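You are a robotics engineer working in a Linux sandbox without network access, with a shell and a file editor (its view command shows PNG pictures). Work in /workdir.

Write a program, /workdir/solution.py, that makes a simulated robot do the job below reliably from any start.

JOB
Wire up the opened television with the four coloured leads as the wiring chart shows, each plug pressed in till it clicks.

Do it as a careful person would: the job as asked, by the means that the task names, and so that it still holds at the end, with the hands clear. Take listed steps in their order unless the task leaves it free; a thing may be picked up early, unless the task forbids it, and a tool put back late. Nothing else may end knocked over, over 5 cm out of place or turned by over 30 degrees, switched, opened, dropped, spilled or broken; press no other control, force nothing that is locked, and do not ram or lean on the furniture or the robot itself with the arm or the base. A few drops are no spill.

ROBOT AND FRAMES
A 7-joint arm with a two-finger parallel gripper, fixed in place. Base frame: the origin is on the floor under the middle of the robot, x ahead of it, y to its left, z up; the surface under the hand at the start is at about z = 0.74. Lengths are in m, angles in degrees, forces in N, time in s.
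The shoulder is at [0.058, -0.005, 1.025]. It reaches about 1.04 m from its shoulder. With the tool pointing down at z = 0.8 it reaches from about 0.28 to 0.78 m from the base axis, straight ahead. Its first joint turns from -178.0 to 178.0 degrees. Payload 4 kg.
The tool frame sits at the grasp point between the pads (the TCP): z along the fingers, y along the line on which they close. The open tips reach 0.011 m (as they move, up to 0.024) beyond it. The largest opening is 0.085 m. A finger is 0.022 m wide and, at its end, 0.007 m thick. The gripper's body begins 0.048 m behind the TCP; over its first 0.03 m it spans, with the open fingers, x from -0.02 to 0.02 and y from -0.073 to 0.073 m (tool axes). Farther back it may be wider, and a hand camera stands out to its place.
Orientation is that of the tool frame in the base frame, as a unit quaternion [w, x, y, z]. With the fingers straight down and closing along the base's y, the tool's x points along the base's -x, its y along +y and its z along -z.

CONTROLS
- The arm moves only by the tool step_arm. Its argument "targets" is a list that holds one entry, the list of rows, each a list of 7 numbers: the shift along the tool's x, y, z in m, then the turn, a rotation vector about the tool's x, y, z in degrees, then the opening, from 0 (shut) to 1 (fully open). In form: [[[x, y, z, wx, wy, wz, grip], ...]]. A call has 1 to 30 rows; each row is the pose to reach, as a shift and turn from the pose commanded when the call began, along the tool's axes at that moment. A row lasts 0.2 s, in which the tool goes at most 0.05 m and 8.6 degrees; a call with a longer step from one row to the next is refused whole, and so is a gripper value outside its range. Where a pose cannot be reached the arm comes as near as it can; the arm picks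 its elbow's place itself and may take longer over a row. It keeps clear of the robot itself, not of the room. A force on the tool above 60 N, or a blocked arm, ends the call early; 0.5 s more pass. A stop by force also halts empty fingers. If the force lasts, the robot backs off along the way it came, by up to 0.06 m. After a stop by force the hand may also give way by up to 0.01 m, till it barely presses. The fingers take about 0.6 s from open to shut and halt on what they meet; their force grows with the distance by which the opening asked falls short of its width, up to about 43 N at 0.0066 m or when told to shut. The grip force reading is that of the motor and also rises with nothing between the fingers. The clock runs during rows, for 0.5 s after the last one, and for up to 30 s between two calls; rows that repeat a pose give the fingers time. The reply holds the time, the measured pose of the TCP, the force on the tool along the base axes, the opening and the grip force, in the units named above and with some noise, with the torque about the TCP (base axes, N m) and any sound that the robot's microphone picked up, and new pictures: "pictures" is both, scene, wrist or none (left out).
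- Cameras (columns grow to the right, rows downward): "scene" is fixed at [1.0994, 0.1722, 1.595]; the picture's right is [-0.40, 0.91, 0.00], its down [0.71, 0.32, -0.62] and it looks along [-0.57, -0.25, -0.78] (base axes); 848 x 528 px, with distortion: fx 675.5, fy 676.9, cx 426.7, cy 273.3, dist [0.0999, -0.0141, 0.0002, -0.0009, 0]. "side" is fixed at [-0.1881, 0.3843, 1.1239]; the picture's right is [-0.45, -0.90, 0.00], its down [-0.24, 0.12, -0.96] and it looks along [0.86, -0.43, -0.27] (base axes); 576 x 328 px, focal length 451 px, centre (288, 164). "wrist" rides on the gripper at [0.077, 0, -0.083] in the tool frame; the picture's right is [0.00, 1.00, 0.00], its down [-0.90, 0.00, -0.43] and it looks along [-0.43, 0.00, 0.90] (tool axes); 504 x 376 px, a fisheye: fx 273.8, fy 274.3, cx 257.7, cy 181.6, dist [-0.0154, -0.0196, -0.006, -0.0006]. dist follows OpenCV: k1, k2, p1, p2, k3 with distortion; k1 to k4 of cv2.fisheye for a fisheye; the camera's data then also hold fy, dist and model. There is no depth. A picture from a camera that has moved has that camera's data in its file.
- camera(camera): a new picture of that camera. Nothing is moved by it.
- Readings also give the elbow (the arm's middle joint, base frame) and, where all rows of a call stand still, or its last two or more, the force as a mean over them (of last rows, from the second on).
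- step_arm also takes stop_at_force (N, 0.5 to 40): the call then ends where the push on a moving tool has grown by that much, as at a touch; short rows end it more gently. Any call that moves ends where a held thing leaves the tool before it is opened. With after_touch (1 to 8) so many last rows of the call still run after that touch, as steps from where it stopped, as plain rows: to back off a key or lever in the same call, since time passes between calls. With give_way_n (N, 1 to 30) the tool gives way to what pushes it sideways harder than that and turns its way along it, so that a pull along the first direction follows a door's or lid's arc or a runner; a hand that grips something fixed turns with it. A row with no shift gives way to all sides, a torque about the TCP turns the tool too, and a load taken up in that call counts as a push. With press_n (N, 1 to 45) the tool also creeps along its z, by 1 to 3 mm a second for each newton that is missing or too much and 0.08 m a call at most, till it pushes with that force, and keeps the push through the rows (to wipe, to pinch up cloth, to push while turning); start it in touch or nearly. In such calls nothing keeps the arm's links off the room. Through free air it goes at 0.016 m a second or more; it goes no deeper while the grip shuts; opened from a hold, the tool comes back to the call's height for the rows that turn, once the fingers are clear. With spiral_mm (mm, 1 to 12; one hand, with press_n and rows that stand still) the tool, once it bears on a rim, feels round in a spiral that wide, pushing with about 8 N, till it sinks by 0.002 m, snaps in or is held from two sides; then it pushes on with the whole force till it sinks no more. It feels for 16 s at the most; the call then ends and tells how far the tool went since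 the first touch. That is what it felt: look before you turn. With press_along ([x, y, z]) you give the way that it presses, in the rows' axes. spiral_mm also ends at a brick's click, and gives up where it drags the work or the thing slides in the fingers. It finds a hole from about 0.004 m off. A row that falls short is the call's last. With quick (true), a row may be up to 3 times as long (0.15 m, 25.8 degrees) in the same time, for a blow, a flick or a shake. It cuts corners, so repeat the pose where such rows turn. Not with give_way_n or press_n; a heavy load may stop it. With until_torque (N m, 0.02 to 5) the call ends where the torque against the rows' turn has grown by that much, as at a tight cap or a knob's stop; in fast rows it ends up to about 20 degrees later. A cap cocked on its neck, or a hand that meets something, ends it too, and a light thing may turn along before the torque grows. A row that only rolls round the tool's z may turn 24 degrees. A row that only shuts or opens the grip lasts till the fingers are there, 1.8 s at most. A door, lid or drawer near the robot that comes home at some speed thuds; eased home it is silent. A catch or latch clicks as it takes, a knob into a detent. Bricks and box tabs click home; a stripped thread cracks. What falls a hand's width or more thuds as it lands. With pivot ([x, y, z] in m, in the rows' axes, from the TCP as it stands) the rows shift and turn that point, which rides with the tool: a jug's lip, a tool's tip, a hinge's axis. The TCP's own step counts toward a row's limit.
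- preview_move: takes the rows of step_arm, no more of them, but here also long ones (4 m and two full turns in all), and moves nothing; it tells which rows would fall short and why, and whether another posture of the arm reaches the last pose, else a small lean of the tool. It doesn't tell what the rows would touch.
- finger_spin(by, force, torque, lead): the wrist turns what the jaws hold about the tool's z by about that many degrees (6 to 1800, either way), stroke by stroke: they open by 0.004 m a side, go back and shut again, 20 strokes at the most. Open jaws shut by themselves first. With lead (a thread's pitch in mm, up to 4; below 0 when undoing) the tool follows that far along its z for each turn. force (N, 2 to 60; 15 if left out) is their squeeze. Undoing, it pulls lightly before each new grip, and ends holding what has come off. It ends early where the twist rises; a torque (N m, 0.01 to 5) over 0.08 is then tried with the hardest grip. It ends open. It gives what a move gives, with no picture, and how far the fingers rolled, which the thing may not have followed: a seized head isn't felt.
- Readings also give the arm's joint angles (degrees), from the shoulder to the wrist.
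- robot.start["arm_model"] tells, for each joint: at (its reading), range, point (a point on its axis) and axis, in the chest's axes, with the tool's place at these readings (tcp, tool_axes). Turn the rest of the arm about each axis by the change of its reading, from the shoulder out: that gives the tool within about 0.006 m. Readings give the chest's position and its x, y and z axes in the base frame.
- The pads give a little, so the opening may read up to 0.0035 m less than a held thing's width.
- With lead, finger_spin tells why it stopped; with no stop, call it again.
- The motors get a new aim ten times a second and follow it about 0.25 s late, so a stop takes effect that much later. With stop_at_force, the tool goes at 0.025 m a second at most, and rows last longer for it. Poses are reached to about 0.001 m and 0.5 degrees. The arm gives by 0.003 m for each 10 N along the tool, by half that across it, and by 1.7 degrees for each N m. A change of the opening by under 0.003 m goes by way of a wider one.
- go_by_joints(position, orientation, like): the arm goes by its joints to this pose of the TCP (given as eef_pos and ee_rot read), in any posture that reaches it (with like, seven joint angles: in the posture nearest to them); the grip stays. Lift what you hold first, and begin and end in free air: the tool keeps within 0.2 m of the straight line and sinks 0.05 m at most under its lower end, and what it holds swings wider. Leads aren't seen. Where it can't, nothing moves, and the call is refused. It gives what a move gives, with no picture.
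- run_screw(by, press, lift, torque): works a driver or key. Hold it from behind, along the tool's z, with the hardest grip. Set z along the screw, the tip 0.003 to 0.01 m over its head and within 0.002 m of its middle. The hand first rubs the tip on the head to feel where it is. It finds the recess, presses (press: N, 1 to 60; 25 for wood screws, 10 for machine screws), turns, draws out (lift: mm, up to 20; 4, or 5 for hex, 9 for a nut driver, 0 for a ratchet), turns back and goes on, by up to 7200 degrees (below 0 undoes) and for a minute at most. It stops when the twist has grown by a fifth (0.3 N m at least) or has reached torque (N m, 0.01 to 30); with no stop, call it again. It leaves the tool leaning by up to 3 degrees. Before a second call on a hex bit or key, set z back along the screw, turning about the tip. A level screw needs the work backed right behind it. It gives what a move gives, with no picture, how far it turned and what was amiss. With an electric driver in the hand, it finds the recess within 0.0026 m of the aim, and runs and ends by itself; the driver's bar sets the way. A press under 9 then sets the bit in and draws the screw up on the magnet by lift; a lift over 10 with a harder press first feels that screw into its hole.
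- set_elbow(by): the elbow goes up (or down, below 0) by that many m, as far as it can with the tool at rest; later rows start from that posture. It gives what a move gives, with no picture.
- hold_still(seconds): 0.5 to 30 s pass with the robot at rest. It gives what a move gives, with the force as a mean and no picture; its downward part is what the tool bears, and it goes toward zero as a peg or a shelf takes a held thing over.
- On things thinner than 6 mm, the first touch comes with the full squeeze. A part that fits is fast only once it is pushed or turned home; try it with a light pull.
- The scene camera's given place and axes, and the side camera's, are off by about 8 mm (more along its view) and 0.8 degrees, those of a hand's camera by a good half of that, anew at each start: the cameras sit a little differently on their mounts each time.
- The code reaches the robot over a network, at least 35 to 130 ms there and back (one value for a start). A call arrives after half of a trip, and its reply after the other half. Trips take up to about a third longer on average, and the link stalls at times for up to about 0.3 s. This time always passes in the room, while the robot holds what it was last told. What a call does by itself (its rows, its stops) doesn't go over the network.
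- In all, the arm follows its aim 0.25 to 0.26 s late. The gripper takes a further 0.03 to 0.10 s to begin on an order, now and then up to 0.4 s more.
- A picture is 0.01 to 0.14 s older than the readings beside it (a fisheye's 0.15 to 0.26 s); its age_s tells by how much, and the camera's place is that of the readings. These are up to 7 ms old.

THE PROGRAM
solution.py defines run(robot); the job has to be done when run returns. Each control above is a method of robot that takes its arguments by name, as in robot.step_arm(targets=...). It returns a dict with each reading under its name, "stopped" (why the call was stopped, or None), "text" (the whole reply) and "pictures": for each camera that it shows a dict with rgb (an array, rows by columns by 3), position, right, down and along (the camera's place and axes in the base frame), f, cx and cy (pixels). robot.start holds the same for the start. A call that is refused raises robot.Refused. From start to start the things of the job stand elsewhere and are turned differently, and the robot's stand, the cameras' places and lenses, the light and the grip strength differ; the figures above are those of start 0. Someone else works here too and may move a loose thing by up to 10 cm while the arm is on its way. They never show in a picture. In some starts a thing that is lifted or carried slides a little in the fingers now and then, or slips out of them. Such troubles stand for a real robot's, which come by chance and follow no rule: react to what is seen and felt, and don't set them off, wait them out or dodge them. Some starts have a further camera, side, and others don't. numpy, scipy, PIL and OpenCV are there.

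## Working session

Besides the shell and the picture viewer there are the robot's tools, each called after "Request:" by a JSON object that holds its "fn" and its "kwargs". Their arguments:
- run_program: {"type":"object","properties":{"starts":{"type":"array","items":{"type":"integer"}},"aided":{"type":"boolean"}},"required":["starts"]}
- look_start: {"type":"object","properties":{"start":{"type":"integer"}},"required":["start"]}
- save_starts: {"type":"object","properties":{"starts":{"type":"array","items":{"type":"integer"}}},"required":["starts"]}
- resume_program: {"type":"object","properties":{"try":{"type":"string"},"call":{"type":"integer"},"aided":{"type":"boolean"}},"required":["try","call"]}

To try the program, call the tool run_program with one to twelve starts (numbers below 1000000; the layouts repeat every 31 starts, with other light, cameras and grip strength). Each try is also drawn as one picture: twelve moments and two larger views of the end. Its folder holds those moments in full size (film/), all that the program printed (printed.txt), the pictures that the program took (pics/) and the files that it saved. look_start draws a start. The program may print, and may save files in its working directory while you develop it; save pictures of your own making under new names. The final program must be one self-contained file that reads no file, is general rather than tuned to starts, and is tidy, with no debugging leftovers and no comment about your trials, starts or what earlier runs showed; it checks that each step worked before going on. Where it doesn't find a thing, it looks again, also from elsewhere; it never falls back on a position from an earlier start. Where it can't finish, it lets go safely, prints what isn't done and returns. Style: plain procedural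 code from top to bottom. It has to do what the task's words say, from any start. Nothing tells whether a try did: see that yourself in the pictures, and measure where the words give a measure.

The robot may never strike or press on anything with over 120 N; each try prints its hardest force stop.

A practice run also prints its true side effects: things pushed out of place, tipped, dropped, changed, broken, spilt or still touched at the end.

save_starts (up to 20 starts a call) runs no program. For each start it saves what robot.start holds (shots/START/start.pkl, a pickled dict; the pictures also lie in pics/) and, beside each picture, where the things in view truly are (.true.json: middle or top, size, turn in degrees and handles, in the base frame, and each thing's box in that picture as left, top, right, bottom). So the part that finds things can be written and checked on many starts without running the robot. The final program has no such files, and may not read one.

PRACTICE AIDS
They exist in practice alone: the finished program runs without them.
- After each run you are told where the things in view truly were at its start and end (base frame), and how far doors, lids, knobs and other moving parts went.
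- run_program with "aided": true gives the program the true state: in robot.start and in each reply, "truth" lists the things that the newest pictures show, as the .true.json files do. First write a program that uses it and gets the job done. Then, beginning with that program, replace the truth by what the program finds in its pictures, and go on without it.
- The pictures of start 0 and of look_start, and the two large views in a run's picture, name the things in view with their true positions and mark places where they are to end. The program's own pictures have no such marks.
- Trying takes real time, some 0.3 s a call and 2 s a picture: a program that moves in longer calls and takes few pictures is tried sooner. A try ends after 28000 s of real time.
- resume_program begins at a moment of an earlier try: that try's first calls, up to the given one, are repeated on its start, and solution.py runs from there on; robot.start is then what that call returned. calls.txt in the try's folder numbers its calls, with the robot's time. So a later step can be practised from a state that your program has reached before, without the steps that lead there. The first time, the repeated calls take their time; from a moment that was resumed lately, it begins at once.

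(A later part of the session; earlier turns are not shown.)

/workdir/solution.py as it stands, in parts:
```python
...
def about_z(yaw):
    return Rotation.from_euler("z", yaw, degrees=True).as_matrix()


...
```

```bash
cd /workdir && cat src/h_work.py; cat dev/wrap.py dev/drops.py dev/brief.sh
```

```text
# ---------------------------------------------------------------- picking a plug up

def grips(outward, shift):
    """Ways to hold a plug, the best first, as the hand's pose in the plug's frame.

    The pads take the narrow faces or, a quarter turn on and above the lead, the broad ones.
    A lean helps the arm to reach; shift moves the pads across the plug.
    """
    found = []
    for quarter, lean in ((0, 0), (outward, 0), (outward, 25), (outward, 37), (outward, -20), (0, 25), (0, -20)):
        tool = leaned(hand_down(quarter), lean)
        over_lead = (0.0035 if quarter else -0.0015) + (0.001 if quarter else 0.004) * (lean != 0)
        tcp = LEAD_LEVEL * UP + tool @ [0.0015 * np.sign(lean) + shift, 0, -over_lead - TIP_REACH]
        found.append(SimpleNamespace(tool=tool, tcp=tcp, width=HEAD[1 if quarter else 0],
                                     spare_depth=0.002 if quarter else 0.005))
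    return found


def hand_for(grip, place, turn):
    """The hand's pose that puts a gripped plug at a pose."""
    return place + turn @ grip.tcp, turn @ grip.tool


def held_pose(arm, grip):
    turn = arm.turned @ grip.tool.T
    return arm.at - turn @ grip.tcp, turn


def squeezed(plug, grip):
    """A plug's orientation once level pads have shut on it."""
    closing = plug.turn @ grip.tool[:, 1]
    return Rotation.from_rotvec(np.cross(closing, level_part(closing))).as_matrix() @ plug.turn


def choose_grip(arm, bench, plug, name):
    """A grip with which the arm reaches both the plug and its socket, or None.

    After each miss it takes the other pair of faces, and in turn moves the pads to either side.
    """
    height, seat = bench.tv.origin[2] + CARRY_HEIGHT + 0.01, seat_of(bench, name)
    usable = []
    for grip in grips(outward_turn(arm, seat, bench.tv.yaw), (0, -0.007, 0.007)[bench.misses // 2 % 3]):
        poses = [(plug.place, squeezed(plug, grip)), (seat, about_z(bench.tv.yaw))]
        if all(reaches(arm, *hand_for(grip, at_height(place, z), turn))
               for place, turn in poses for z in (place[2], height)):
            usable.append(grip)
    others = [grip for grip in usable if bench.misses % 2 and grip.width != usable[0].width]
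    return next(iter(others + usable), None)


def holds(arm, grip):
    return abs(arm.reply["gripper_width"] - grip.width) < 0.003


def let_go(arm, bench, width):
    """Open the fingers a little and rise straight up."""
    set_opening(arm, width + FINGER_ROOM)
    move(arm, at_height(arm.place, max(arm.place[2] + 0.02, bench.tv.origin[2] + TRAVEL_HEIGHT)), stride=0.02)


def pick_up(arm, bench, colour, name, plug):
    """Look at a plug closely and grip it; gives the grip, or None."""
    grip = choose_grip(arm, bench, plug, name)
    if grip is None:
        return None
    arm.opening = grip.width + FINGER_ROOM
    tcp, tool = hand_for(grip, plug.place, about_z(yaw_of(plug.turn[:, 0])))
    pics = [look_from(arm, bench, tcp + 0.05 * UP - 0.03 * level_part(tool[:, 0]) + side * tool[:, 1], tool)
            for side in (-0.05, 0.05)]
    plug = fit_plug(pics, bench.white, colour, plug.place, plug.turn, (0.009, 0.009, 0.009, 20, 20, 25), 5000)
    grip = choose_grip(arm, bench, plug, name)
    if grip is None or not is_plug(plug):
        return None

    arm.opening = grip.width + FINGER_ROOM
    tcp, tool = hand_for(grip, plug.place, squeezed(plug, grip))
    pics.append(look(arm, route(arm, tcp + 0.025 * UP, tool, bench.tv.origin[2] + TRAVEL_HEIGHT), 0.03))
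    plug = fit_plug(pics, bench.white, colour, plug.place, plug.turn, (0.002, 0.002, 0.003, 10, 10, 8))
    if not is_plug(plug):
        return None

    turn = squeezed(plug, grip)
    tcp, tool = hand_for(grip, plug.place, turn)
    move(arm, tcp + 0.017 * UP, tool, hold=1)
    settle(arm, tcp + 0.017 * UP, tool)
    move(arm, arm.place - 0.017 * UP, stride=0.005, stop_at_force=5)
    if arm.at[2] - tcp[2] < grip.spare_depth:
        set_opening(arm, 0.0)
        if holds(arm, grip):
            offset, closing = turn.T @ (arm.at - tcp), grip.tool[:, 1]
            grip.tcp = grip.tcp + offset - closing * (offset @ closing)
            bench.misses = 0
            return grip
    let_go(arm, bench, grip.width)
    bench.misses += 1
    return None


# ---------------------------------------------------------------- pressing it home

def clicked(arm, since):
    """Whether the last thing heard since a count of sounds was a latch taking."""
    return arm.sounds[since:][-1:] in (["snap"], ["click"])


def ease_off(arm):
    """Take the push off what the hand bears on."""
    send(arm, [(arm.at, arm.tool)])


def allow_for_slip(arm, bench, colour, grip, pic):
    """Correct the grip by what a picture shows; tells whether the plug is still held well enough."""
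    held = fit_held_plug(pic, bench.white, colour, *held_pose(arm, grip), grip.tool[:, 1])
    if held.colour < 0.1:
        return False
    if np.linalg.norm(held.shift) > 0.0013 or angle_between(held.turn, np.eye(3)) > 8:
        grip.tcp, grip.tool = held.turn.T @ (grip.tcp - held.shift), held.turn.T @ grip.tool
    return True


def bring_to_socket(arm, bench, colour, name, grip):
    """Carry the plug round the lead's other end to its socket and look at both; gives the slot's place, or None."""
    side = own_side(bench, colour, name)
    for short in (0.022, 0.045):
        slot, height = on_set(bench.tv, *SOCKETS[name]), bench.tv.origin[2] + CARRY_HEIGHT
        tcp, tool = hand_for(grip, at_height(slot, height), about_z(bench.tv.yaw))
        tcp = tcp - short * level_part(tool[:, 0])
        corner = within_reach(arm, tcp + side * max((arm.place - tcp) @ side, 0), tool)
        pic = look(arm, route(arm, corner, tool, tcp[2]) + [(tcp, tool)], 0.025)
        if not holds(arm, grip) or not allow_for_slip(arm, bench, colour, grip, pic):
            return None
        slot = find_slot(pic, slot, bench.tv.yaw, 0.007)
        if slot is not None:
            return slot
        if check_set(arm, bench) is None or not holds(arm, grip):
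            return None
    return on_set(bench.tv, *SOCKETS[name])


def press_on_head(arm, bench, head):
    """Press a plug that stands in its slot home with the shut fingertips; tells whether it is home."""
    quarter = outward_turn(arm, head, bench.tv.yaw)
    tools = [hand_down(bench.tv.yaw)] + [leaned(hand_down(bench.tv.yaw + quarter), lean) for lean in (15, 30, -15)]
    tool = next((tool for tool in tools if reaches(arm, head + 0.05 * UP, tool)), tools[-2])
    lowest = tool @ [-0.011 * np.clip(10 * tool[2, 0], -1, 1), 0, TIP_REACH]
    touching = head + HEAD[2] / 2 * UP - lowest
    arm.opening = 0.0
    follow(arm, route(arm, touching + 0.008 * UP, tool, bench.tv.origin[2] + TRAVEL_HEIGHT), 0.02, hold=1)
    settle(arm, touching + 0.008 * UP, tool)
    since, home = len(arm.sounds), bench.tv.origin[2] + SEAT_LEVEL + HEAD[2] / 2 - lowest[2]
    move(arm, at_height(arm.place, home - 0.009), stride=0.002, stop_at_force=20)
    proud = arm.at[2] - home
    move(arm, at_height(arm.place, bench.tv.origin[2] + TRAVEL_HEIGHT), stride=0.02)
    return clicked(arm, since) or abs(proud) < 0.003


def put_down(arm, bench):
    """Stand what the hand may hold on what is under it, and let go."""
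    if arm.opening == 0 and arm.reply["gripper_width"] > 0.003:
        move(arm, at_height(arm.place, TABLE_Z + TIP_REACH + 0.005), stride=0.006, stop_at_force=3)
    let_go(arm, bench, arm.reply["gripper_width"])


def plug_in(arm, bench, colour, name, grip):
    """Put the held plug into its socket and let go; tells whether it clicked home."""
    for spiral in (3, 5, 7):
        slot = bring_to_socket(arm, bench, colour, name, grip)
        if slot is None:
            break
        over = hand_for(grip, slot + (0.004 - TIP_LEVEL) * UP, about_z(bench.tv.yaw))
        if not follow(arm, route(arm, *over, over[0][2] + 0.02), 0.015, hold=1):
            break
        settle(arm, *over)
        since = len(arm.sounds)

        def gap():
            return held_pose(arm, grip)[0][2] - HEAD[2] / 2 - slot[2]

        move(arm, arm.place - (BLADE[2] + 0.012) * UP, stride=0.002, stop_at_force=20)
        straight_in = clicked(arm, since)
        if not straight_in and holds(arm, grip) and gap() > 0.002:
            ease_off(arm)
            stay(arm, 3, press_n=25, spiral_mm=spiral, press_along=(arm.tool.T @ -UP).tolist())
            arm.place, arm.tool = arm.at - ARM_GIVE * max(arm.reply["wrist_force"][2], 0) * UP, arm.turned
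        ease_off(arm)
        if not holds(arm, grip):
            break
        if clicked(arm, since) or gap() < 0.005:
            let_go(arm, bench, grip.width)
            return straight_in or press_on_head(arm, bench, slot + (HEAD[2] / 2 + 0.005) * UP)
    put_down(arm, bench)
    return False


# ---------------------------------------------------------------- the job

def lead_over_socket(pic, bench, name, own_colour):
    """Where another lead lies across a socket's top, as points in the socket's frame."""
    points = grid(np.zeros(3), np.eye(3), (0.019, 0.014), 0.001).reshape(-1, 3)
    rgb = colours_at(pic, on_set(bench.tv, *SOCKETS[name]) + points @ about_z(bench.tv.yaw).T)
    others = [colour for colour in bench.wiring if colour != own_colour and len(open_sockets(bench, colour)) < 2]
    covered = np.zeros(len(points), bool)
    for colour in others:
        covered |= colourness(rgb[None], bench.white, colour)[0] > 0.4
    return points[covered]


def sweep_socket(arm, bench, name, points, back):
    """Brush a lead off a socket with the shut fingertips, over the nearer edge or else back."""
    middle = points.mean(0)
    way = np.linalg.svd((points - middle)[:, :2])[2][1]
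    way = about_z(bench.tv.yaw) @ np.r_[way, 0] * (1 if (way @ middle[:2] > 0) != back else -1)
    tcp, tool = on_set(bench.tv, *SOCKETS[name], TIP_REACH + 0.001), hand_down(bench.tv.yaw)
    start, height = tcp - 0.022 * way, bench.tv.origin[2] + TRAVEL_HEIGHT
    if reaches(arm, start, tool) and reaches(arm, tcp + 0.015 * way, tool):
        arm.opening = 0.0
        follow(arm, route(arm, start + 0.02 * UP, tool, height), hold=1)
        settle(arm, start + 0.02 * UP, tool)
        move(arm, arm.place - 0.02 * UP, stride=0.005, stop_at_force=4)
        move(arm, arm.place + 0.037 * way, stride=0.005, stop_at_force=5)
        move(arm, at_height(arm.place, height), stride=0.02)


def connect(arm, bench, colour, name):
    """Get one plug home, picking it up anew when it is missed or lost; tells whether it is."""
    bench.misses = 0
    for _ in range(10):
        for back in (False, True, False, None):
            pic = check_set(arm, bench)
            if pic is None:
                return False
            points = lead_over_socket(pic, bench, name, colour)
            if len(points) < 12 or back is None:
                break
            sweep_socket(arm, bench, name, points, back)
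        plug = take_loose_plug(arm, bench, colour, name)
        if plug is None:
            return False
        grip = pick_up(arm, bench, colour, name, plug)
        if grip is not None and plug_in(arm, bench, colour, name, grip):
            return True
        bench.loose[colour] = []
    return False


def check_plugs(arm, bench):
    """See that the plugs are still home: press on any that is in doubt, and strike off any that is out."""
    if check_set(arm, bench) is None:
        return
    popped, arm.sounds = "pop" in arm.sounds, []
    pics = look_along(arm, bench, 0.015, 0.13)
    for colour, names in bench.wiring.items():
        for name in sorted(bench.seated.intersection(names)):
            seat = seat_of(bench, name)
            fit = fit_plug(showing(pics, seat) or pics, bench.white, colour, seat + 0.003 * UP,
                           about_z(bench.tv.yaw), (0.005, 0.005, 0.007, 10, 10, 10))
            aside, proud = np.linalg.norm((fit.place - seat)[:2]), fit.place[2] - seat[2]
            doubtful = popped or fit.colour < 0.15 or aside > 0.005 or proud > 0.0012
            if doubtful and not press_on_head(arm, bench, seat + max(proud, 0) * UP):
                bench.seated.remove(name)
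                bench.loose[colour] = []


def working_order(wiring):
    """Middle leads before outer ones and back before front, so that none is dragged across another."""
    def lead_rank(colour):
        x, y = np.mean([SOCKETS[name] for name in wiring[colour]], 0)
        return abs(x) > 0.1, -y, -x

    return [(colour, name) for colour in sorted(wiring, key=lead_rank)
            for name in sorted(wiring[colour], key=lambda name: (SOCKETS[name][1], -SOCKETS[name][0]))]


def wire_up(arm, bench, jobs):
    """Plug in all that is open and check it, in up to three rounds."""
    search_plugs(arm, bench, list(bench.wiring))
    for _ in range(3):
        for colour, name in jobs:
            if name not in bench.seated and connect(arm, bench, colour, name):
                bench.seated.add(name)
        check_plugs(arm, bench)
        if len(bench.seated) == len(jobs):
            return


def run(robot):
    arm = make_arm(robot)
    bench = study_bench(arm) or study_bench(arm) or study_bench(arm)
    if bench is None:
        print("Not done: the television or its chart could not be made out; nothing is wired.")
        return
    jobs = working_order(bench.wiring)
    try:
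        wire_up(arm, bench, jobs)
    except robot.Refused as refusal:
        print(f"Stopping, as a move was refused: {refusal}")
        adopt_measured_pose(arm)
        put_down(arm, bench)

    move(arm, within_reach(arm, at_height(arm.place, bench.tv.origin[2] + 0.2), arm.tool))
    missing = [f"{colour} at {name}" for colour, name in jobs if name not in bench.seated]
    print("Not done: " + ", ".join(missing) + "." if missing else "All four leads are plugged in as the chart shows.")


# ---- development only
import pickle, traceback, time as _time
_run = run
_S = SimpleNamespace(log=[], marks=[], bench=None, arm=None, pics=True)
class _Spy:
    def __init__(s, r): s._r = r; s.start = r.start; s.Refused = r.Refused; _S.log.append(('start', {}, r.start))
    def __getattr__(s, n):
        f = getattr(s._r, n)
        def g(**k):
            if n == 'step_arm': k = _tamper(s._r, k)
            r = f(**k); _S.log.append((n, k, r))
            ex = [l[:60] for l in r['text'].split('\n') if l.startswith(('heard', 'stopped'))]
            if ex: print('      #%d' % (len(_S.log) - 1), ex, 'F', r.get('wrist_force'))
            return r
        return g
def _tamper(robot, k): return k
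def _truth(colour, place):
    for n, k, r in _S.log[::-1][:12]:
        T = [t for t in r.get('truth', []) if t['name'] == colour + ' plug']
        if T:
            t = min(T, key=lambda t: np.linalg.norm(np.array(t['centre']) - place))
            return t
def _err(colour, place, turn):
    t = _truth(colour, place)
    if t is None: return ''
    return 'err %s yaw %.0f tilt %.0f/%d' % (np.round(turn.T @ (place - 0.005 * turn[:, 2] - t['centre']) * 1000, 1), wrap(yaw_of(turn[:, 0]) - t['yaw']), np.degrees(np.arccos(min(turn[2, 2], 1))), t['tilt'])
def _trace(name, show):
    f = globals()[name]
    def g(*a, **k):
        i = len(_S.log); r = f(*a, **k)
        _S.marks.append((i, len(_S.log), name))
        try: msg = show(r, *a)
        except Exception as e: msg = 'trace error ' + repr(e)
        if msg is not None: print('#%d t%.0f %s %s' % (len(_S.log) - 1, _S.arm.reply['clock'], name, msg))
        return r
    globals()[name] = g
def _study(r, arm):
    _S.bench = r
    return r and '%s %.1f mount %s' % (np.round(r.tv.origin, 4), r.tv.yaw, np.round(arm.mount[:3] * 1000, 1))
_mk = make_arm
def make_arm(robot):
    _S.arm = _mk(robot); return _S.arm
_trace('study_bench', _study)
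_trace('calibrate', lambda r, views, tv: '%s misfit %.2f' % ([len(v[1]) for v in views], r[2]))
_trace('fit_plug', lambda r, pics, w, c, p, t, spread, *a: None if spread[5] > 100 else '%s n%d s%.2f c%.2f l%.2f %s' % (c, len(pics), r.score, r.colour, r.lead, _err(c, r.place, r.turn)) + (' proud %.1f' % ((r.place[2] - _S.bench.tv.origin[2] - 0.009) * 1000) if spread[0] == 0.005 else ''))
_trace('fit_held_plug', lambda r, pic, w, c, p, t, cl: 'c%.2f shift %s tilt %s | nominal %s | fit %s' % (r.colour, np.round(r.shift * 1000, 1), np.round(Rotation.from_matrix(r.turn).as_rotvec(degrees=True)[:2]), _err(c, p, t), _err(c, p + t @ r.shift, t @ r.turn)))
_trace('search_plugs', lambda r, arm, b, cs: str({c: [(round(f.score, 2), round(f.colour, 2), round(f.lead, 2), np.round(about_z(b.tv.yaw).T @ (f.place - b.tv.origin), 3).tolist()) for f in b.loose[c]] for c in cs}).replace('np.float64', ''))
_ms = match_set
def match_set(pic, near=None):
    r = _ms(pic, near)
    if near is None or r.score < 0.6 or (_S.bench and (np.linalg.norm(r.origin - near.origin) > 0.003 or abs(wrap(r.yaw - near.yaw)) > 1.5)): print('   match_set %.2f' % r.score, np.round(r.origin, 4), round(r.yaw, 1))
    return r
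_trace('pick_up', lambda r, arm, b, c, n, p: '%s %s misses %s -> %s w %s' % (c, n, b.misses, r and (float(r.width), np.round(r.tcp * 1000, 1).tolist()), arm.reply['gripper_width']))
_trace('bring_to_socket', lambda r, arm, b, c, n, g: 'None w %s' % arm.reply['gripper_width'] if r is None else str(np.round((r - on_set(b.tv, *SOCKETS[n])) * 1000, 1)))
_trace('plug_in', lambda r, arm, b, c, n, g: '%s %s %s %s' % (c, n, r, _err(c, seat_of(b, n), about_z(b.tv.yaw))))
_trace('press_on_head', lambda r, *a: str(r))
_trace('put_down', lambda r, *a: '')
_trace('sweep_socket', lambda r, arm, b, n, pts, back: '%s %d %s' % (n, len(pts), back))
_trace('lead_over_socket', lambda r, pic, b, n, c: '%s %d' % (n, len(r)) if len(r) else None)
def run(robot):
    try:
        _run(_Spy(robot))
    except Exception:
        print(traceback.format_exc())
    pickle.dump(_S.log, open('log.pkl', 'wb'))
    if _S.bench: pickle.dump(dict(mount=_S.arm.mount, tv=_S.bench.tv, white=_S.bench.white, marks=_S.marks), open('cal.pkl', 'wb'))
    print('\n' * 3000)

_D = SimpleNamespace(rng=None, armed=None, done=set())
_pi = plug_in
def plug_in(arm, bench, colour, name, grip):
    if _D.rng is None: _D.rng = np.random.default_rng(int(abs(bench.tv.origin[0]) * 1e6))
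    _D.armed = None
    if name not in _D.done:
        _D.done.add(name)
        if name == 'PANEL': _D.armed = 1.0
        elif _D.rng.random() < 0.5: _D.armed = _D.rng.uniform(0.15, 1.0)
    return _pi(arm, bench, colour, name, grip)
def _tamper(robot, k):
    if _D.armed is None: return k
    rows = k['targets'][0]; n = max(2, int(_D.armed * len(rows))); _D.armed = None
    rows = [list(r) for r in rows[:min(n, 24)]]
    rows += [rows[-1][:6] + [g] for g in (0.35, 0.35, 0.35, 0, 0, 0)]
    print('      INJECTED DROP at row', n)
    _D.stop = True
    return dict(k, targets=[rows])
_send = send
def send(arm, poses, **options):
    _D.stop = False
    _send(arm, poses, **options)
    if _D.stop: adopt_measured_pose(arm)
#!/bin/bash
# usage: brief.sh run-prefix
for d in /workdir/runs/$1_start*; do echo "== $(basename $d) $(tail -1 $d/calls.txt | cut -c1-50)"; grep -v '^$' $d/printed.txt | grep -E 'calibrate|study_bench|stopped.*(left|short|block|above|60)|pop|False|None|press_on|sweep|put_down|lead_over|Trace|Error|Not done|match_set 0.[0-5]' | cut -c1-150; done
```

```bash
cd /workdir && sed -i 's/if held.colour < 0.1:/if held.colour < 0.05:/' src/h_work.py && grep -n "held.colour" src/h_work.py && cat src/*.py dev/wrap.py dev/drops.py > solution.py && python -c "import ast;ast.parse(open('solution.py').read())" && awk 'length>120' src/*.py | head; ls runs | tail -5; df -h /workdir | tail -1
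```

```text
116:    if held.colour < 0.05:
013_start15
013_start16
013_start2
013_start3
013_start30
/dev/vda        252G  4.4G   77G   6% /
```

Request:
{"fn": "run_program", "kwargs": {"starts": [16,2,26,8], "aided": true}}

```text
start 16: the program ran to its end; ended at 567 s after 241 calls; force stops 0; side effects: none; picture: runs/014_start16/film.png
truly, at the start (base frame, m): orange lead middle [0.747, 0.057, 0.747]; orange plug middle [0.774, -0.015, 0.758], turned 180.0 degrees; orange plug middle [0.721, -0.015, 0.758], turned -180.0 degrees; red lead middle [0.623, 0.057, 0.747]; red plug middle [0.649, -0.015, 0.758], turned 180.0 degrees; red plug middle [0.596, -0.015, 0.758], turned -180.0 degrees; blue lead middle [0.498, 0.057, 0.747]; blue plug middle [0.524, -0.015, 0.758], turned 180.0 degrees; blue plug middle [0.471, -0.015, 0.758], turned -180.0 degrees; yellow lead middle [0.372, 0.057, 0.747]; yellow plug middle [0.399, -0.015, 0.758], turned 180.0 degrees; yellow plug middle [0.346, -0.015, 0.758], turned -180.0 degrees; opened television middle [0.598, -0.185, 0.762], turned 178.0 degrees
truly, at the end (base frame, m): orange lead middle [0.782, -0.101, 0.768]; orange plug middle [0.783, -0.212, 0.785], turned 177.0 degrees; orange plug middle [0.726, -0.105, 0.785], turned 177.0 degrees; red lead middle [0.603, -0.031, 0.766]; red plug middle [0.651, -0.102, 0.784], turned 178.0 degrees; red plug middle [0.551, -0.099, 0.785], turned 177.0 degrees; blue lead middle [0.577, -0.128, 0.774]; blue plug middle [0.607, -0.226, 0.785], turned 176.0 degrees; blue plug middle [0.528, -0.168, 0.785], turned 178.0 degrees; yellow lead middle [0.424, -0.087, 0.77]; yellow plug middle [0.476, -0.096, 0.785], turned 178.0 degrees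; yellow plug middle [0.415, -0.199, 0.785], turned 178.0 degrees; opened television middle [0.598, -0.185, 0.762], turned 178.0 degrees; wiring chart middle [0.585, -0.479, 0.873], turned 175.0 degrees

start 2: the program ran to its end; ended at 490 s after 211 calls; force stops 0; side effects: none; picture: runs/014_start2/film.png
truly, at the start (base frame, m): orange lead middle [0.747, 0.057, 0.747]; orange plug middle [0.774, -0.015, 0.758], turned 180.0 degrees; orange plug middle [0.721, -0.015, 0.758], turned -180.0 degrees; red lead middle [0.623, 0.057, 0.747]; red plug middle [0.649, -0.015, 0.758], turned 180.0 degrees; red plug middle [0.596, -0.015, 0.758], turned -180.0 degrees; blue lead middle [0.498, 0.057, 0.747]; blue plug middle [0.524, -0.015, 0.758], turned 180.0 degrees; blue plug middle [0.471, -0.015, 0.758], turned -180.0 degrees; yellow lead middle [0.372, 0.057, 0.747]; yellow plug middle [0.399, -0.015, 0.758], turned 180.0 degrees; yellow plug middle [0.346, -0.015, 0.758], turned -180.0 degrees; wiring chart middle [0.582, -0.479, 0.873], turned 172.0 degrees; opened television middle [0.516, -0.188, 0.762], turned 178.0 degrees
truly, at the end (base frame, m): orange lead middle [0.7, -0.105, 0.768]; orange plug middle [0.7, -0.216, 0.785], turned 178.0 degrees; orange plug middle [0.645, -0.108, 0.785], turned 177.0 degrees; red lead middle [0.519, -0.033, 0.767]; red plug middle [0.57, -0.105, 0.785], turned 178.0 degrees; red plug middle [0.47, -0.101, 0.785], turned 177.0 degrees; blue lead middle [0.495, -0.13, 0.774]; blue plug middle [0.524, -0.228, 0.785], turned 176.0 degrees; blue plug middle [0.447, -0.17, 0.785], turned 177.0 degrees; yellow lead middle [0.342, -0.089, 0.769]; yellow plug middle [0.395, -0.098,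 0.785], turned 178.0 degrees; yellow plug middle [0.333, -0.2, 0.785], turned 178.0 degrees; opened television middle [0.516, -0.188, 0.762], turned 178.0 degrees; wiring chart middle [0.582, -0.479, 0.873], turned 172.0 degrees

start 26: the program ran to its end; ended at 482 s after 210 calls; force stops 0; side effects: none; picture: runs/014_start26/film.png
truly, at the start (base frame, m): orange lead middle [0.747, -0.043, 0.747]; orange plug middle [0.774, -0.115, 0.758], turned 180.0 degrees; orange plug middle [0.721, -0.115, 0.758], turned -180.0 degrees; red lead middle [0.623, -0.043, 0.747]; red plug middle [0.649, -0.115, 0.758], turned 180.0 degrees; red plug middle [0.596, -0.115, 0.758], turned -180.0 degrees; blue lead middle [0.498, -0.043, 0.747]; blue plug middle [0.524, -0.115, 0.758], turned 180.0 degrees; blue plug middle [0.471, -0.115, 0.758], turned -180.0 degrees; yellow lead middle [0.372, -0.043, 0.747]; yellow plug middle [0.399, -0.115, 0.758], turned 180.0 degrees; yellow plug middle [0.346, -0.115, 0.758], turned -180.0 degrees; opened television middle [0.521, -0.322, 0.762], turned -178.0 degrees; wiring chart middle [0.636, -0.581, 0.873], turned 178.0 degrees
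truly, at the end (base frame, m): orange lead middle [0.697, -0.225, 0.768]; orange plug middle [0.707, -0.335, 0.785], turned -178.0 degrees; orange plug middle [0.643, -0.232, 0.785], turned -178.0 degrees; red lead middle [0.51, -0.168, 0.767]; red plug middle [0.568, -0.235, 0.785], turned -178.0 degrees; red plug middle [0.468, -0.238, 0.785], turned -178.0 degrees; blue lead middle [0.495, -0.266, 0.774]; blue plug middle [0.533, -0.361, 0.785], turned -180.0 degrees; blue plug middle [0.45, -0.309, 0.785], turned -179.0 degrees; yellow lead middle [0.343, -0.234, 0.77]; yellow plug middle [0.393, -0.241, 0.785], turned -178.0 degrees; yellow plug middle [0.34, -0.348, 0.785], turned -177.0 degrees; opened television middle [0.521, -0.322, 0.762], turned -178.0 degrees; wiring chart middle [0.636, -0.581, 0.873], turned 178.0 degrees

start 8: the program ran to its end; ended at 533 s after 230 calls; force stops 0; side effects: none; picture: runs/014_start8/film.png
truly, at the start (base frame, m): orange lead middle [0.488, 0.639, 0.747]; orange plug middle [0.558, 0.607, 0.758], turned -135.0 degrees; orange plug middle [0.521, 0.57, 0.758], turned -135.0 degrees; red lead middle [0.4, 0.552, 0.747]; red plug middle [0.469, 0.519, 0.758], turned -135.0 degrees; red plug middle [0.432, 0.482, 0.758], turned -135.0 degrees; blue lead middle [0.311, 0.463, 0.747]; blue plug middle [0.381, 0.43, 0.758], turned -135.0 degrees; blue plug middle [0.344, 0.394, 0.758], turned -135.0 degrees; yellow lead middle [0.223, 0.374, 0.747]; yellow plug middle [0.292, 0.342, 0.758], turned -135.0 degrees; yellow plug middle [0.256, 0.305, 0.758], turned -135.0 degrees
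truly, at the end (base frame, m): orange lead middle [0.622, 0.515, 0.767]; orange plug middle [0.703, 0.438, 0.785], turned -137.0 degrees; orange plug middle [0.587, 0.473, 0.785], turned -137.0 degrees; red lead middle [0.447, 0.435, 0.768]; red plug middle [0.533, 0.421, 0.785], turned -136.0 degrees; red plug middle [0.461, 0.353, 0.785], turned -137.0 degrees; blue lead middle [0.499, 0.35, 0.774]; blue plug middle [0.59, 0.303, 0.785], turned -137.0 degrees; blue plug middle [0.494, 0.288, 0.785], turned -137.0 degrees; yellow lead middle [0.364, 0.271, 0.77]; yellow plug middle [0.406, 0.301, 0.785], turned -137.0 degrees; yellow plug middle [0.438, 0.185, 0.784], turned -135.0 degrees; opened television middle [0.555, 0.325, 0.762], turned -136.0 degrees; wiring chart middle [0.766, 0.173, 0.873], turned -135.0 degrees
```

```bash
cd /workdir && for d in runs/014_start*; do echo "== $d"; grep -v '^$' $d/printed.txt | grep -E 'INJECTED|stopped.*(left|short|block|above|60)|pop|False|None|press_on|sweep|lead_over|Trace|Error|Not done|All four|match_set 0.[0-5]|search_plugs' | cut -c1-170; done
```

```text
== runs/014_start16
#16 t70 search_plugs {'red': [((0.77), (0.37), (0.53), [-0.041, -0.172, -0.018]), ((0.77), (0.36), (0.54), [0.012, -0.17, -0.017])], 'orange': [((0.87), (0.38), (0.42), [
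      INJECTED DROP at row 18
#40 t128 bring_to_socket None w 0.0
#42 t130 plug_in blue PANEL False err [-21.9  52.3  10.4] yaw 44 tilt 0/3
#63 t178 search_plugs {'blue': [((0.74), (0.29), (0.43), [0.009, -0.012, 0.004])]}
#82 t228 press_on_head True
      INJECTED DROP at row 2
#91 t246 bring_to_socket None w 0.0
#93 t249 plug_in red 12V IN False err [53.1 89.4 18.4] yaw -14 tilt 0/7
#98 t260 search_plugs {'red': [((0.77), (0.36), (0.54), [-0.041, -0.172, -0.018]), ((0.77), (0.37), (0.43), [-0.001, -0.175, -0.012])]}
      INJECTED DROP at row 7
#121 t306 bring_to_socket None w 0.0
#123 t308 plug_in red 12V OUT False err [-3.9 18.7  3.4] yaw -24 tilt 0/5
#128 t320 search_plugs {'red': [((0.81), (0.36), (0.57), [-0.042, -0.106, 0.004])]}
      INJECTED DROP at row 10
#149 t362 bring_to_socket None w 0.0
#151 t364 plug_in yellow AUDIO False err [-80.2  51.7  27.4] yaw 10 tilt 0/7
#156 t376 search_plugs {'yellow': [((0.95), (0.56), (0.53), [0.263, -0.158, -0.017]), ((0.92), (0.49), (0.57), [0.207, -0.138, -0.018])]}
      INJECTED DROP at row 10
#180 t427 bring_to_socket None w 0.0
#182 t429 plug_in yellow SPEAKER False err [18.9 86.  10.4] yaw -18 tilt 0/2
#191 t453 search_plugs {'yellow': [((0.96), (0.5), (0.52), [0.164, -0.068, -0.002])]}
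All four leads are plugged in as the chart shows.
== runs/014_start2
#12 t43 search_plugs {'red': [((1.12), (0.53), (0.62), [-0.073, -0.176, -0.018]), ((1.12), (0.49), (0.56), [-0.125, -0.178, -0.017])], 'orange': [((0.85), (0.23), (0.44),
      INJECTED DROP at row 8
#20 t85 bring_to_socket None w 0.0001
#22 t87 plug_in blue VIDEO False err [ 10.7 131.   31.6] yaw -6 tilt 0/15
#27 t99 search_plugs {'blue': [((0.98), (0.44), (0.43), [0.059, -0.146, -0.024]), ((0.94), (0.32), (0.49), [-0.001, -0.173, -0.017])]}
      INJECTED DROP at row 17
#51 t152 bring_to_socket None w 0.0
#53 t154 plug_in blue PANEL False err [-15.1  43.2   9.6] yaw 31 tilt 0/6
#62 t174 search_plugs {'blue': [((0.93), (0.36), (0.44), [0.006, -0.003, -0.001])]}
      INJECTED DROP at row 9
#85 t226 bring_to_socket None w 0.0
#87 t228 plug_in red 12V IN False err [75.6 64.6 31.6] yaw 5 tilt 0/14
#92 t239 search_plugs {'red': [((1.13), (0.51), (0.55), [-0.126, -0.178, -0.016]), ((1.09), (0.57), (0.64), [-0.026, -0.15, -0.023])]}
      INJECTED DROP at row 11
#149 t348 bring_to_socket None w 0.0001
#151 t350 plug_in yellow SPEAKER False err [ 5.8 90.9  9.6] yaw -7 tilt 0/1
#160 t376 search_plugs {'yellow': [((1.07), (0.59), (0.62), [0.177, -0.072, -0.002])]}
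All four leads are plugged in as the chart shows.
== runs/014_start26
#12 t45 search_plugs {'red': [((1.03), (0.45), (0.51), [-0.135, -0.202, -0.018]), ((0.99), (0.46), (0.59), [-0.082, -0.204, -0.017])], 'orange': [((0.84), (0.26), (0.54),
      INJECTED DROP at row 18
#38 t123 bring_to_socket None w 0.0
#40 t125 plug_in blue PANEL False err [-16.6  49.6   9. ] yaw 55 tilt 0/21
#49 t147 search_plugs {'blue': [((0.9), (0.42), (0.44), [0.008, -0.009, -0.001])]}
      INJECTED DROP at row 8
#73 t201 bring_to_socket None w 0.0
#75 t203 plug_in red 12V IN False err [73.9 95.7 31. ] yaw 14 tilt 0/16
#80 t215 search_plugs {'red': [((1.05), (0.48), (0.5), [-0.136, -0.202, -0.017]), ((1.01), (0.52), (0.59), [-0.025, -0.18, -0.023])]}
      INJECTED DROP at row 15
#104 t265 bring_to_socket None w 0.0004
#106 t267 plug_in red 12V OUT False err [ 4.4 17.7  2. ] yaw 7 tilt 0/2
#111 t279 search_plugs {'red': [((0.96), (0.48), (0.6), [-0.054, -0.103, 0.006])]}
      INJECTED DROP at row 3
#137 t324 bring_to_socket None w 0.0002
#139 t326 plug_in yellow AUDIO False err [  1.5 117.4  17. ] yaw 11 tilt 0/7
#144 t338 search_plugs {'yellow': [((1.04), (0.63), (0.67), [0.167, -0.212, -0.017]), ((0.98), (0.57), (0.69), [0.123, -0.203, -0.009])]}
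All four leads are plugged in as the chart shows.
== runs/014_start8
#12 t31 search_plugs {'red': [((1.05), (0.5), (0.62), [-0.072, -0.2, -0.018]), ((1.01), (0.49), (0.62), [-0.02, -0.198, -0.018])], 'orange': [((0.92), (0.33), (0.58), [-0
      INJECTED DROP at row 19
#36 t109 bring_to_socket None w 0.0
#38 t112 plug_in blue PANEL False err [-22.8  55.7   8.6] yaw 58 tilt 0/5
#47 t130 search_plugs {'blue': [((0.88), (0.36), (0.43), [0.013, -0.016, -0.001])]}
      INJECTED DROP at row 10
#71 t183 bring_to_socket None w 0.0
#73 t185 plug_in red 12V IN False err [-7.  85.4 30.6] yaw 22 tilt 0/16
#78 t196 search_plugs {'red': [((1.06), (0.49), (0.59), [-0.074, -0.2, -0.016]), ((1.03), (0.56), (0.62), [0.058, -0.17, -0.023])]}
      INJECTED DROP at row 5
#102 t243 bring_to_socket None w 0.0
#104 t246 plug_in red 12V OUT False err [17.9 61.1 31.6] yaw -34 tilt 0/20
#109 t257 search_plugs {'red': [((1.08), (0.58), (0.57), [-0.069, -0.146, -0.024])]}
      INJECTED DROP at row 4
#132 t303 bring_to_socket None w 0.0001
#134 t305 plug_in yellow AUDIO False err [-64.6 100.2  16.6] yaw 12 tilt 0/7
#139 t317 search_plugs {'yellow': [((1.08), (0.71), (0.77), [0.23, -0.192, -0.017]), ((1.07), (0.68), (0.74), [0.189, -0.187, -0.009])]}
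      INJECTED DROP at row 11
#193 t435 bring_to_socket None w 0.0002
#195 t438 plug_in orange LIGHT False err [-21.5  95.3   8.6] yaw 26 tilt 0/1
#200 t451 search_plugs {'orange': [((0.75), (0.24), (0.32), [-0.153, -0.196, -0.032])]}
#200 t451 pick_up orange LIGHT misses 0 -> None w 0.0104
#209 t479 search_plugs {'orange': [((1.05), (0.5), (0.6), [-0.163, -0.076, -0.002])]}
All four leads are plugged in as the chart shows.
```

View /workdir/runs/014_start16/film.png

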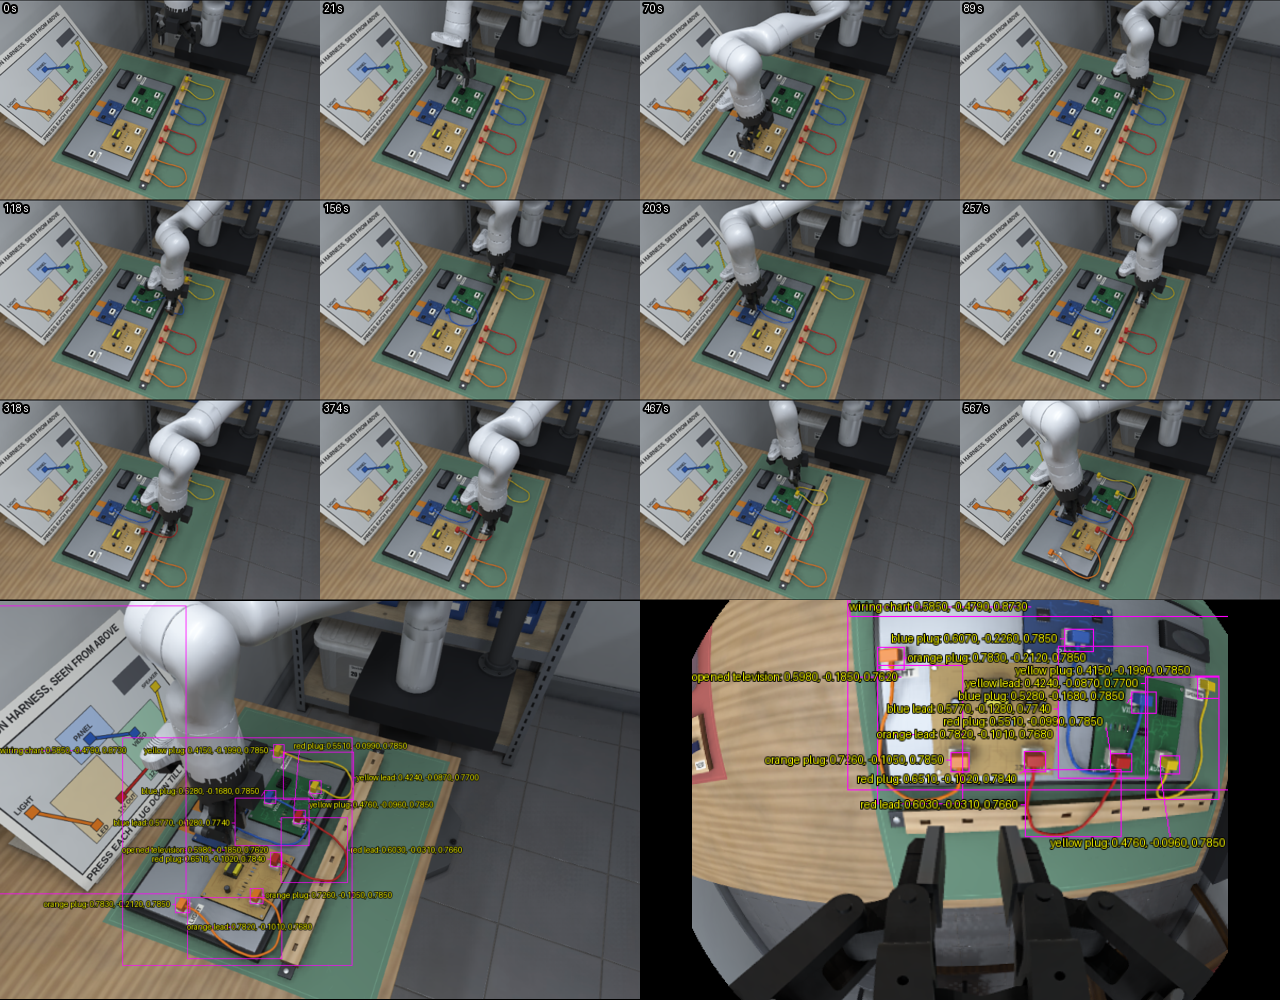

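```bash
cd /workdir && cat > dev/shift.py <<'EOF'

_H = SimpleNamespace(n=0, m=0, rng=np.random.default_rng(5))
def _shift(bench, size):
    a = _H.rng.uniform(0, 2 * np.pi)
    d = size * np.array([np.cos(a), np.sin(a), 0])
    bench.tv = SimpleNamespace(origin=bench.tv.origin + d, yaw=bench.tv.yaw + _H.rng.uniform(-15, 15))
    print('      INJECTED SHIFT', np.round(d, 3), round(bench.tv.yaw, 1))
_cn = connect
def connect(arm, bench, colour, name):
    _H.n += 1
    if _H.n == 1:
        _H.rng = np.random.default_rng(int(abs(bench.tv.origin[0]) * 1e6))
        _shift(bench, 0.1)
    if _H.n in (3, 7):
        d = about_z(_H.rng.uniform(0, 360))[:, 0] * (0.06 if _H.n == 3 else 0.015)
        for p in bench.loose[colour]: p.place = p.place + d
        print('      INJECTED LEAD SHIFT', np.round(d, 3))
    return _cn(arm, bench, colour, name)
_pi = plug_in
def plug_in(arm, bench, colour, name, grip):
    _H.m += 1
    if _H.m == 2: _shift(bench, 0.03)
    if _H.m == 5: _shift(bench, 0.08)
    return _pi(arm, bench, colour, name, grip)
EOF
cat src/*.py dev/wrap.py dev/shift.py > solution.py
```

```text
(no output)
```

Request:
{"fn": "run_program", "kwargs": {"starts": [5,12,21], "aided": true}}

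```text
start 5: the program ran to its end; ended at 2193 s after 839 calls; force stops 0; side effects: none; picture: runs/015_start5/film.png
truly, at the start (base frame, m): orange lead middle [0.747, 0.057, 0.747]; orange plug middle [0.774, -0.015, 0.758], turned 180.0 degrees; orange plug middle [0.721, -0.015, 0.758], turned -180.0 degrees; red lead middle [0.623, 0.057, 0.747]; red plug middle [0.649, -0.015, 0.758], turned 180.0 degrees; red plug middle [0.596, -0.015, 0.758], turned -180.0 degrees; blue lead middle [0.498, 0.057, 0.747]; blue plug middle [0.524, -0.015, 0.758], turned 180.0 degrees; blue plug middle [0.471, -0.015, 0.758], turned -180.0 degrees; yellow lead middle [0.372, 0.057, 0.747]; yellow plug middle [0.399, -0.015, 0.758], turned 180.0 degrees; yellow plug middle [0.346, -0.015, 0.758], turned -180.0 degrees
truly, at the end (base frame, m): orange lead middle [0.76, -0.131, 0.768]; orange plug middle [0.76, -0.242, 0.785], turned 176.0 degrees; orange plug middle [0.705, -0.134, 0.785], turned 176.0 degrees; red lead middle [0.581, -0.058, 0.767]; red plug middle [0.63, -0.13, 0.785], turned 178.0 degrees; red plug middle [0.53, -0.125, 0.785], turned 176.0 degrees; blue lead middle [0.554, -0.155, 0.774]; blue plug middle [0.584, -0.253, 0.785], turned 175.0 degrees; blue plug middle [0.507, -0.194, 0.785], turned 177.0 degrees; yellow lead middle [0.46, -0.122, 0.779]; yellow plug middle [0.456, -0.122, 0.785], turned 178.0 degrees; yellow plug middle [0.395, -0.212, 0.793], turned -38.0 degrees; opened television middle [0.576, -0.213, 0.762], turned 177.0 degrees; wiring chart middle [0.59, -0.497, 0.873], turned 172.0 degrees

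start 12: the program ran to its end; ended at 678 s after 243 calls; force stops 0; side effects: none; picture: runs/015_start12/film.png
truly, at the start (base frame, m): orange lead middle [0.747, 0.057, 0.747]; orange plug middle [0.774, -0.015, 0.758], turned 180.0 degrees; orange plug middle [0.721, -0.015, 0.758], turned -180.0 degrees; red lead middle [0.623, 0.057, 0.747]; red plug middle [0.649, -0.015, 0.758], turned 180.0 degrees; red plug middle [0.596, -0.015, 0.758], turned -180.0 degrees; blue lead middle [0.498, 0.057, 0.747]; blue plug middle [0.524, -0.015, 0.758], turned 180.0 degrees; blue plug middle [0.471, -0.015, 0.758], turned -180.0 degrees; yellow lead middle [0.372, 0.057, 0.747]; yellow plug middle [0.399, -0.015, 0.758], turned 180.0 degrees; yellow plug middle [0.346, -0.015, 0.758], turned -180.0 degrees
truly, at the end (base frame, m): orange lead middle [0.74, -0.125, 0.767]; orange plug middle [0.737, -0.235, 0.785], turned 176.0 degrees; orange plug middle [0.685, -0.127, 0.785], turned 176.0 degrees; red lead middle [0.564, -0.048, 0.767]; red plug middle [0.61, -0.121, 0.785], turned 175.0 degrees; red plug middle [0.511, -0.114, 0.785], turned 175.0 degrees; blue lead middle [0.535, -0.144, 0.774]; blue plug middle [0.561, -0.243, 0.785], turned 174.0 degrees; blue plug middle [0.485, -0.182, 0.785], turned 175.0 degrees; yellow lead middle [0.427, -0.108, 0.777]; yellow plug middle [0.436, -0.108, 0.784], turned 174.0 degrees; yellow plug middle [0.371, -0.208, 0.784], turned 176.0 degrees; opened television middle [0.554, -0.202, 0.762], turned 176.0 degrees; wiring chart middle [0.66, -0.484, 0.873], turned 174.0 degrees

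start 21: the program ran to its end; ended at 1963 s after 734 calls; force stops 0; side effects: none; picture: runs/015_start21/film.png
truly, at the start (base frame, m): orange lead middle [0.747, 0.107, 0.747]; orange plug middle [0.774, 0.035, 0.758], turned 180.0 degrees; orange plug middle [0.721, 0.035, 0.758], turned -180.0 degrees; red lead middle [0.623, 0.107, 0.747]; red plug middle [0.649, 0.035, 0.758], turned 180.0 degrees; red plug middle [0.596, 0.035, 0.758], turned -180.0 degrees; blue lead middle [0.498, 0.107, 0.747]; blue plug middle [0.524, 0.035, 0.758], turned 180.0 degrees; blue plug middle [0.471, 0.035, 0.758], turned -180.0 degrees; yellow lead middle [0.372, 0.107, 0.747]; yellow plug middle [0.399, 0.035, 0.758], turned 180.0 degrees; yellow plug middle [0.346, 0.035, 0.758], turned -180.0 degrees
truly, at the end (base frame, m): orange lead middle [0.745, -0.083, 0.768]; orange plug middle [0.753, -0.194, 0.785], turned 180.0 degrees; orange plug middle [0.692, -0.09, 0.785], turned 179.0 degrees; red lead middle [0.561, -0.022, 0.767]; red plug middle [0.617, -0.091, 0.785], turned -179.0 degrees; red plug middle [0.517, -0.093, 0.785], turned 179.0 degrees; blue lead middle [0.542, -0.12, 0.774]; blue plug middle [0.579, -0.217, 0.785], turned 179.0 degrees; blue plug middle [0.498, -0.163, 0.785], turned -180.0 degrees; yellow lead middle [0.386, -0.091, 0.783]; yellow plug middle [0.442, -0.094, 0.785], turned -177.0 degrees; yellow plug middle [0.337, -0.165, 0.756], turned -45.0 degrees; opened television middle [0.568, -0.177, 0.762], turned -179.0 degrees; wiring chart middle [0.658, -0.444, 0.873], turned -178.0 degrees
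```

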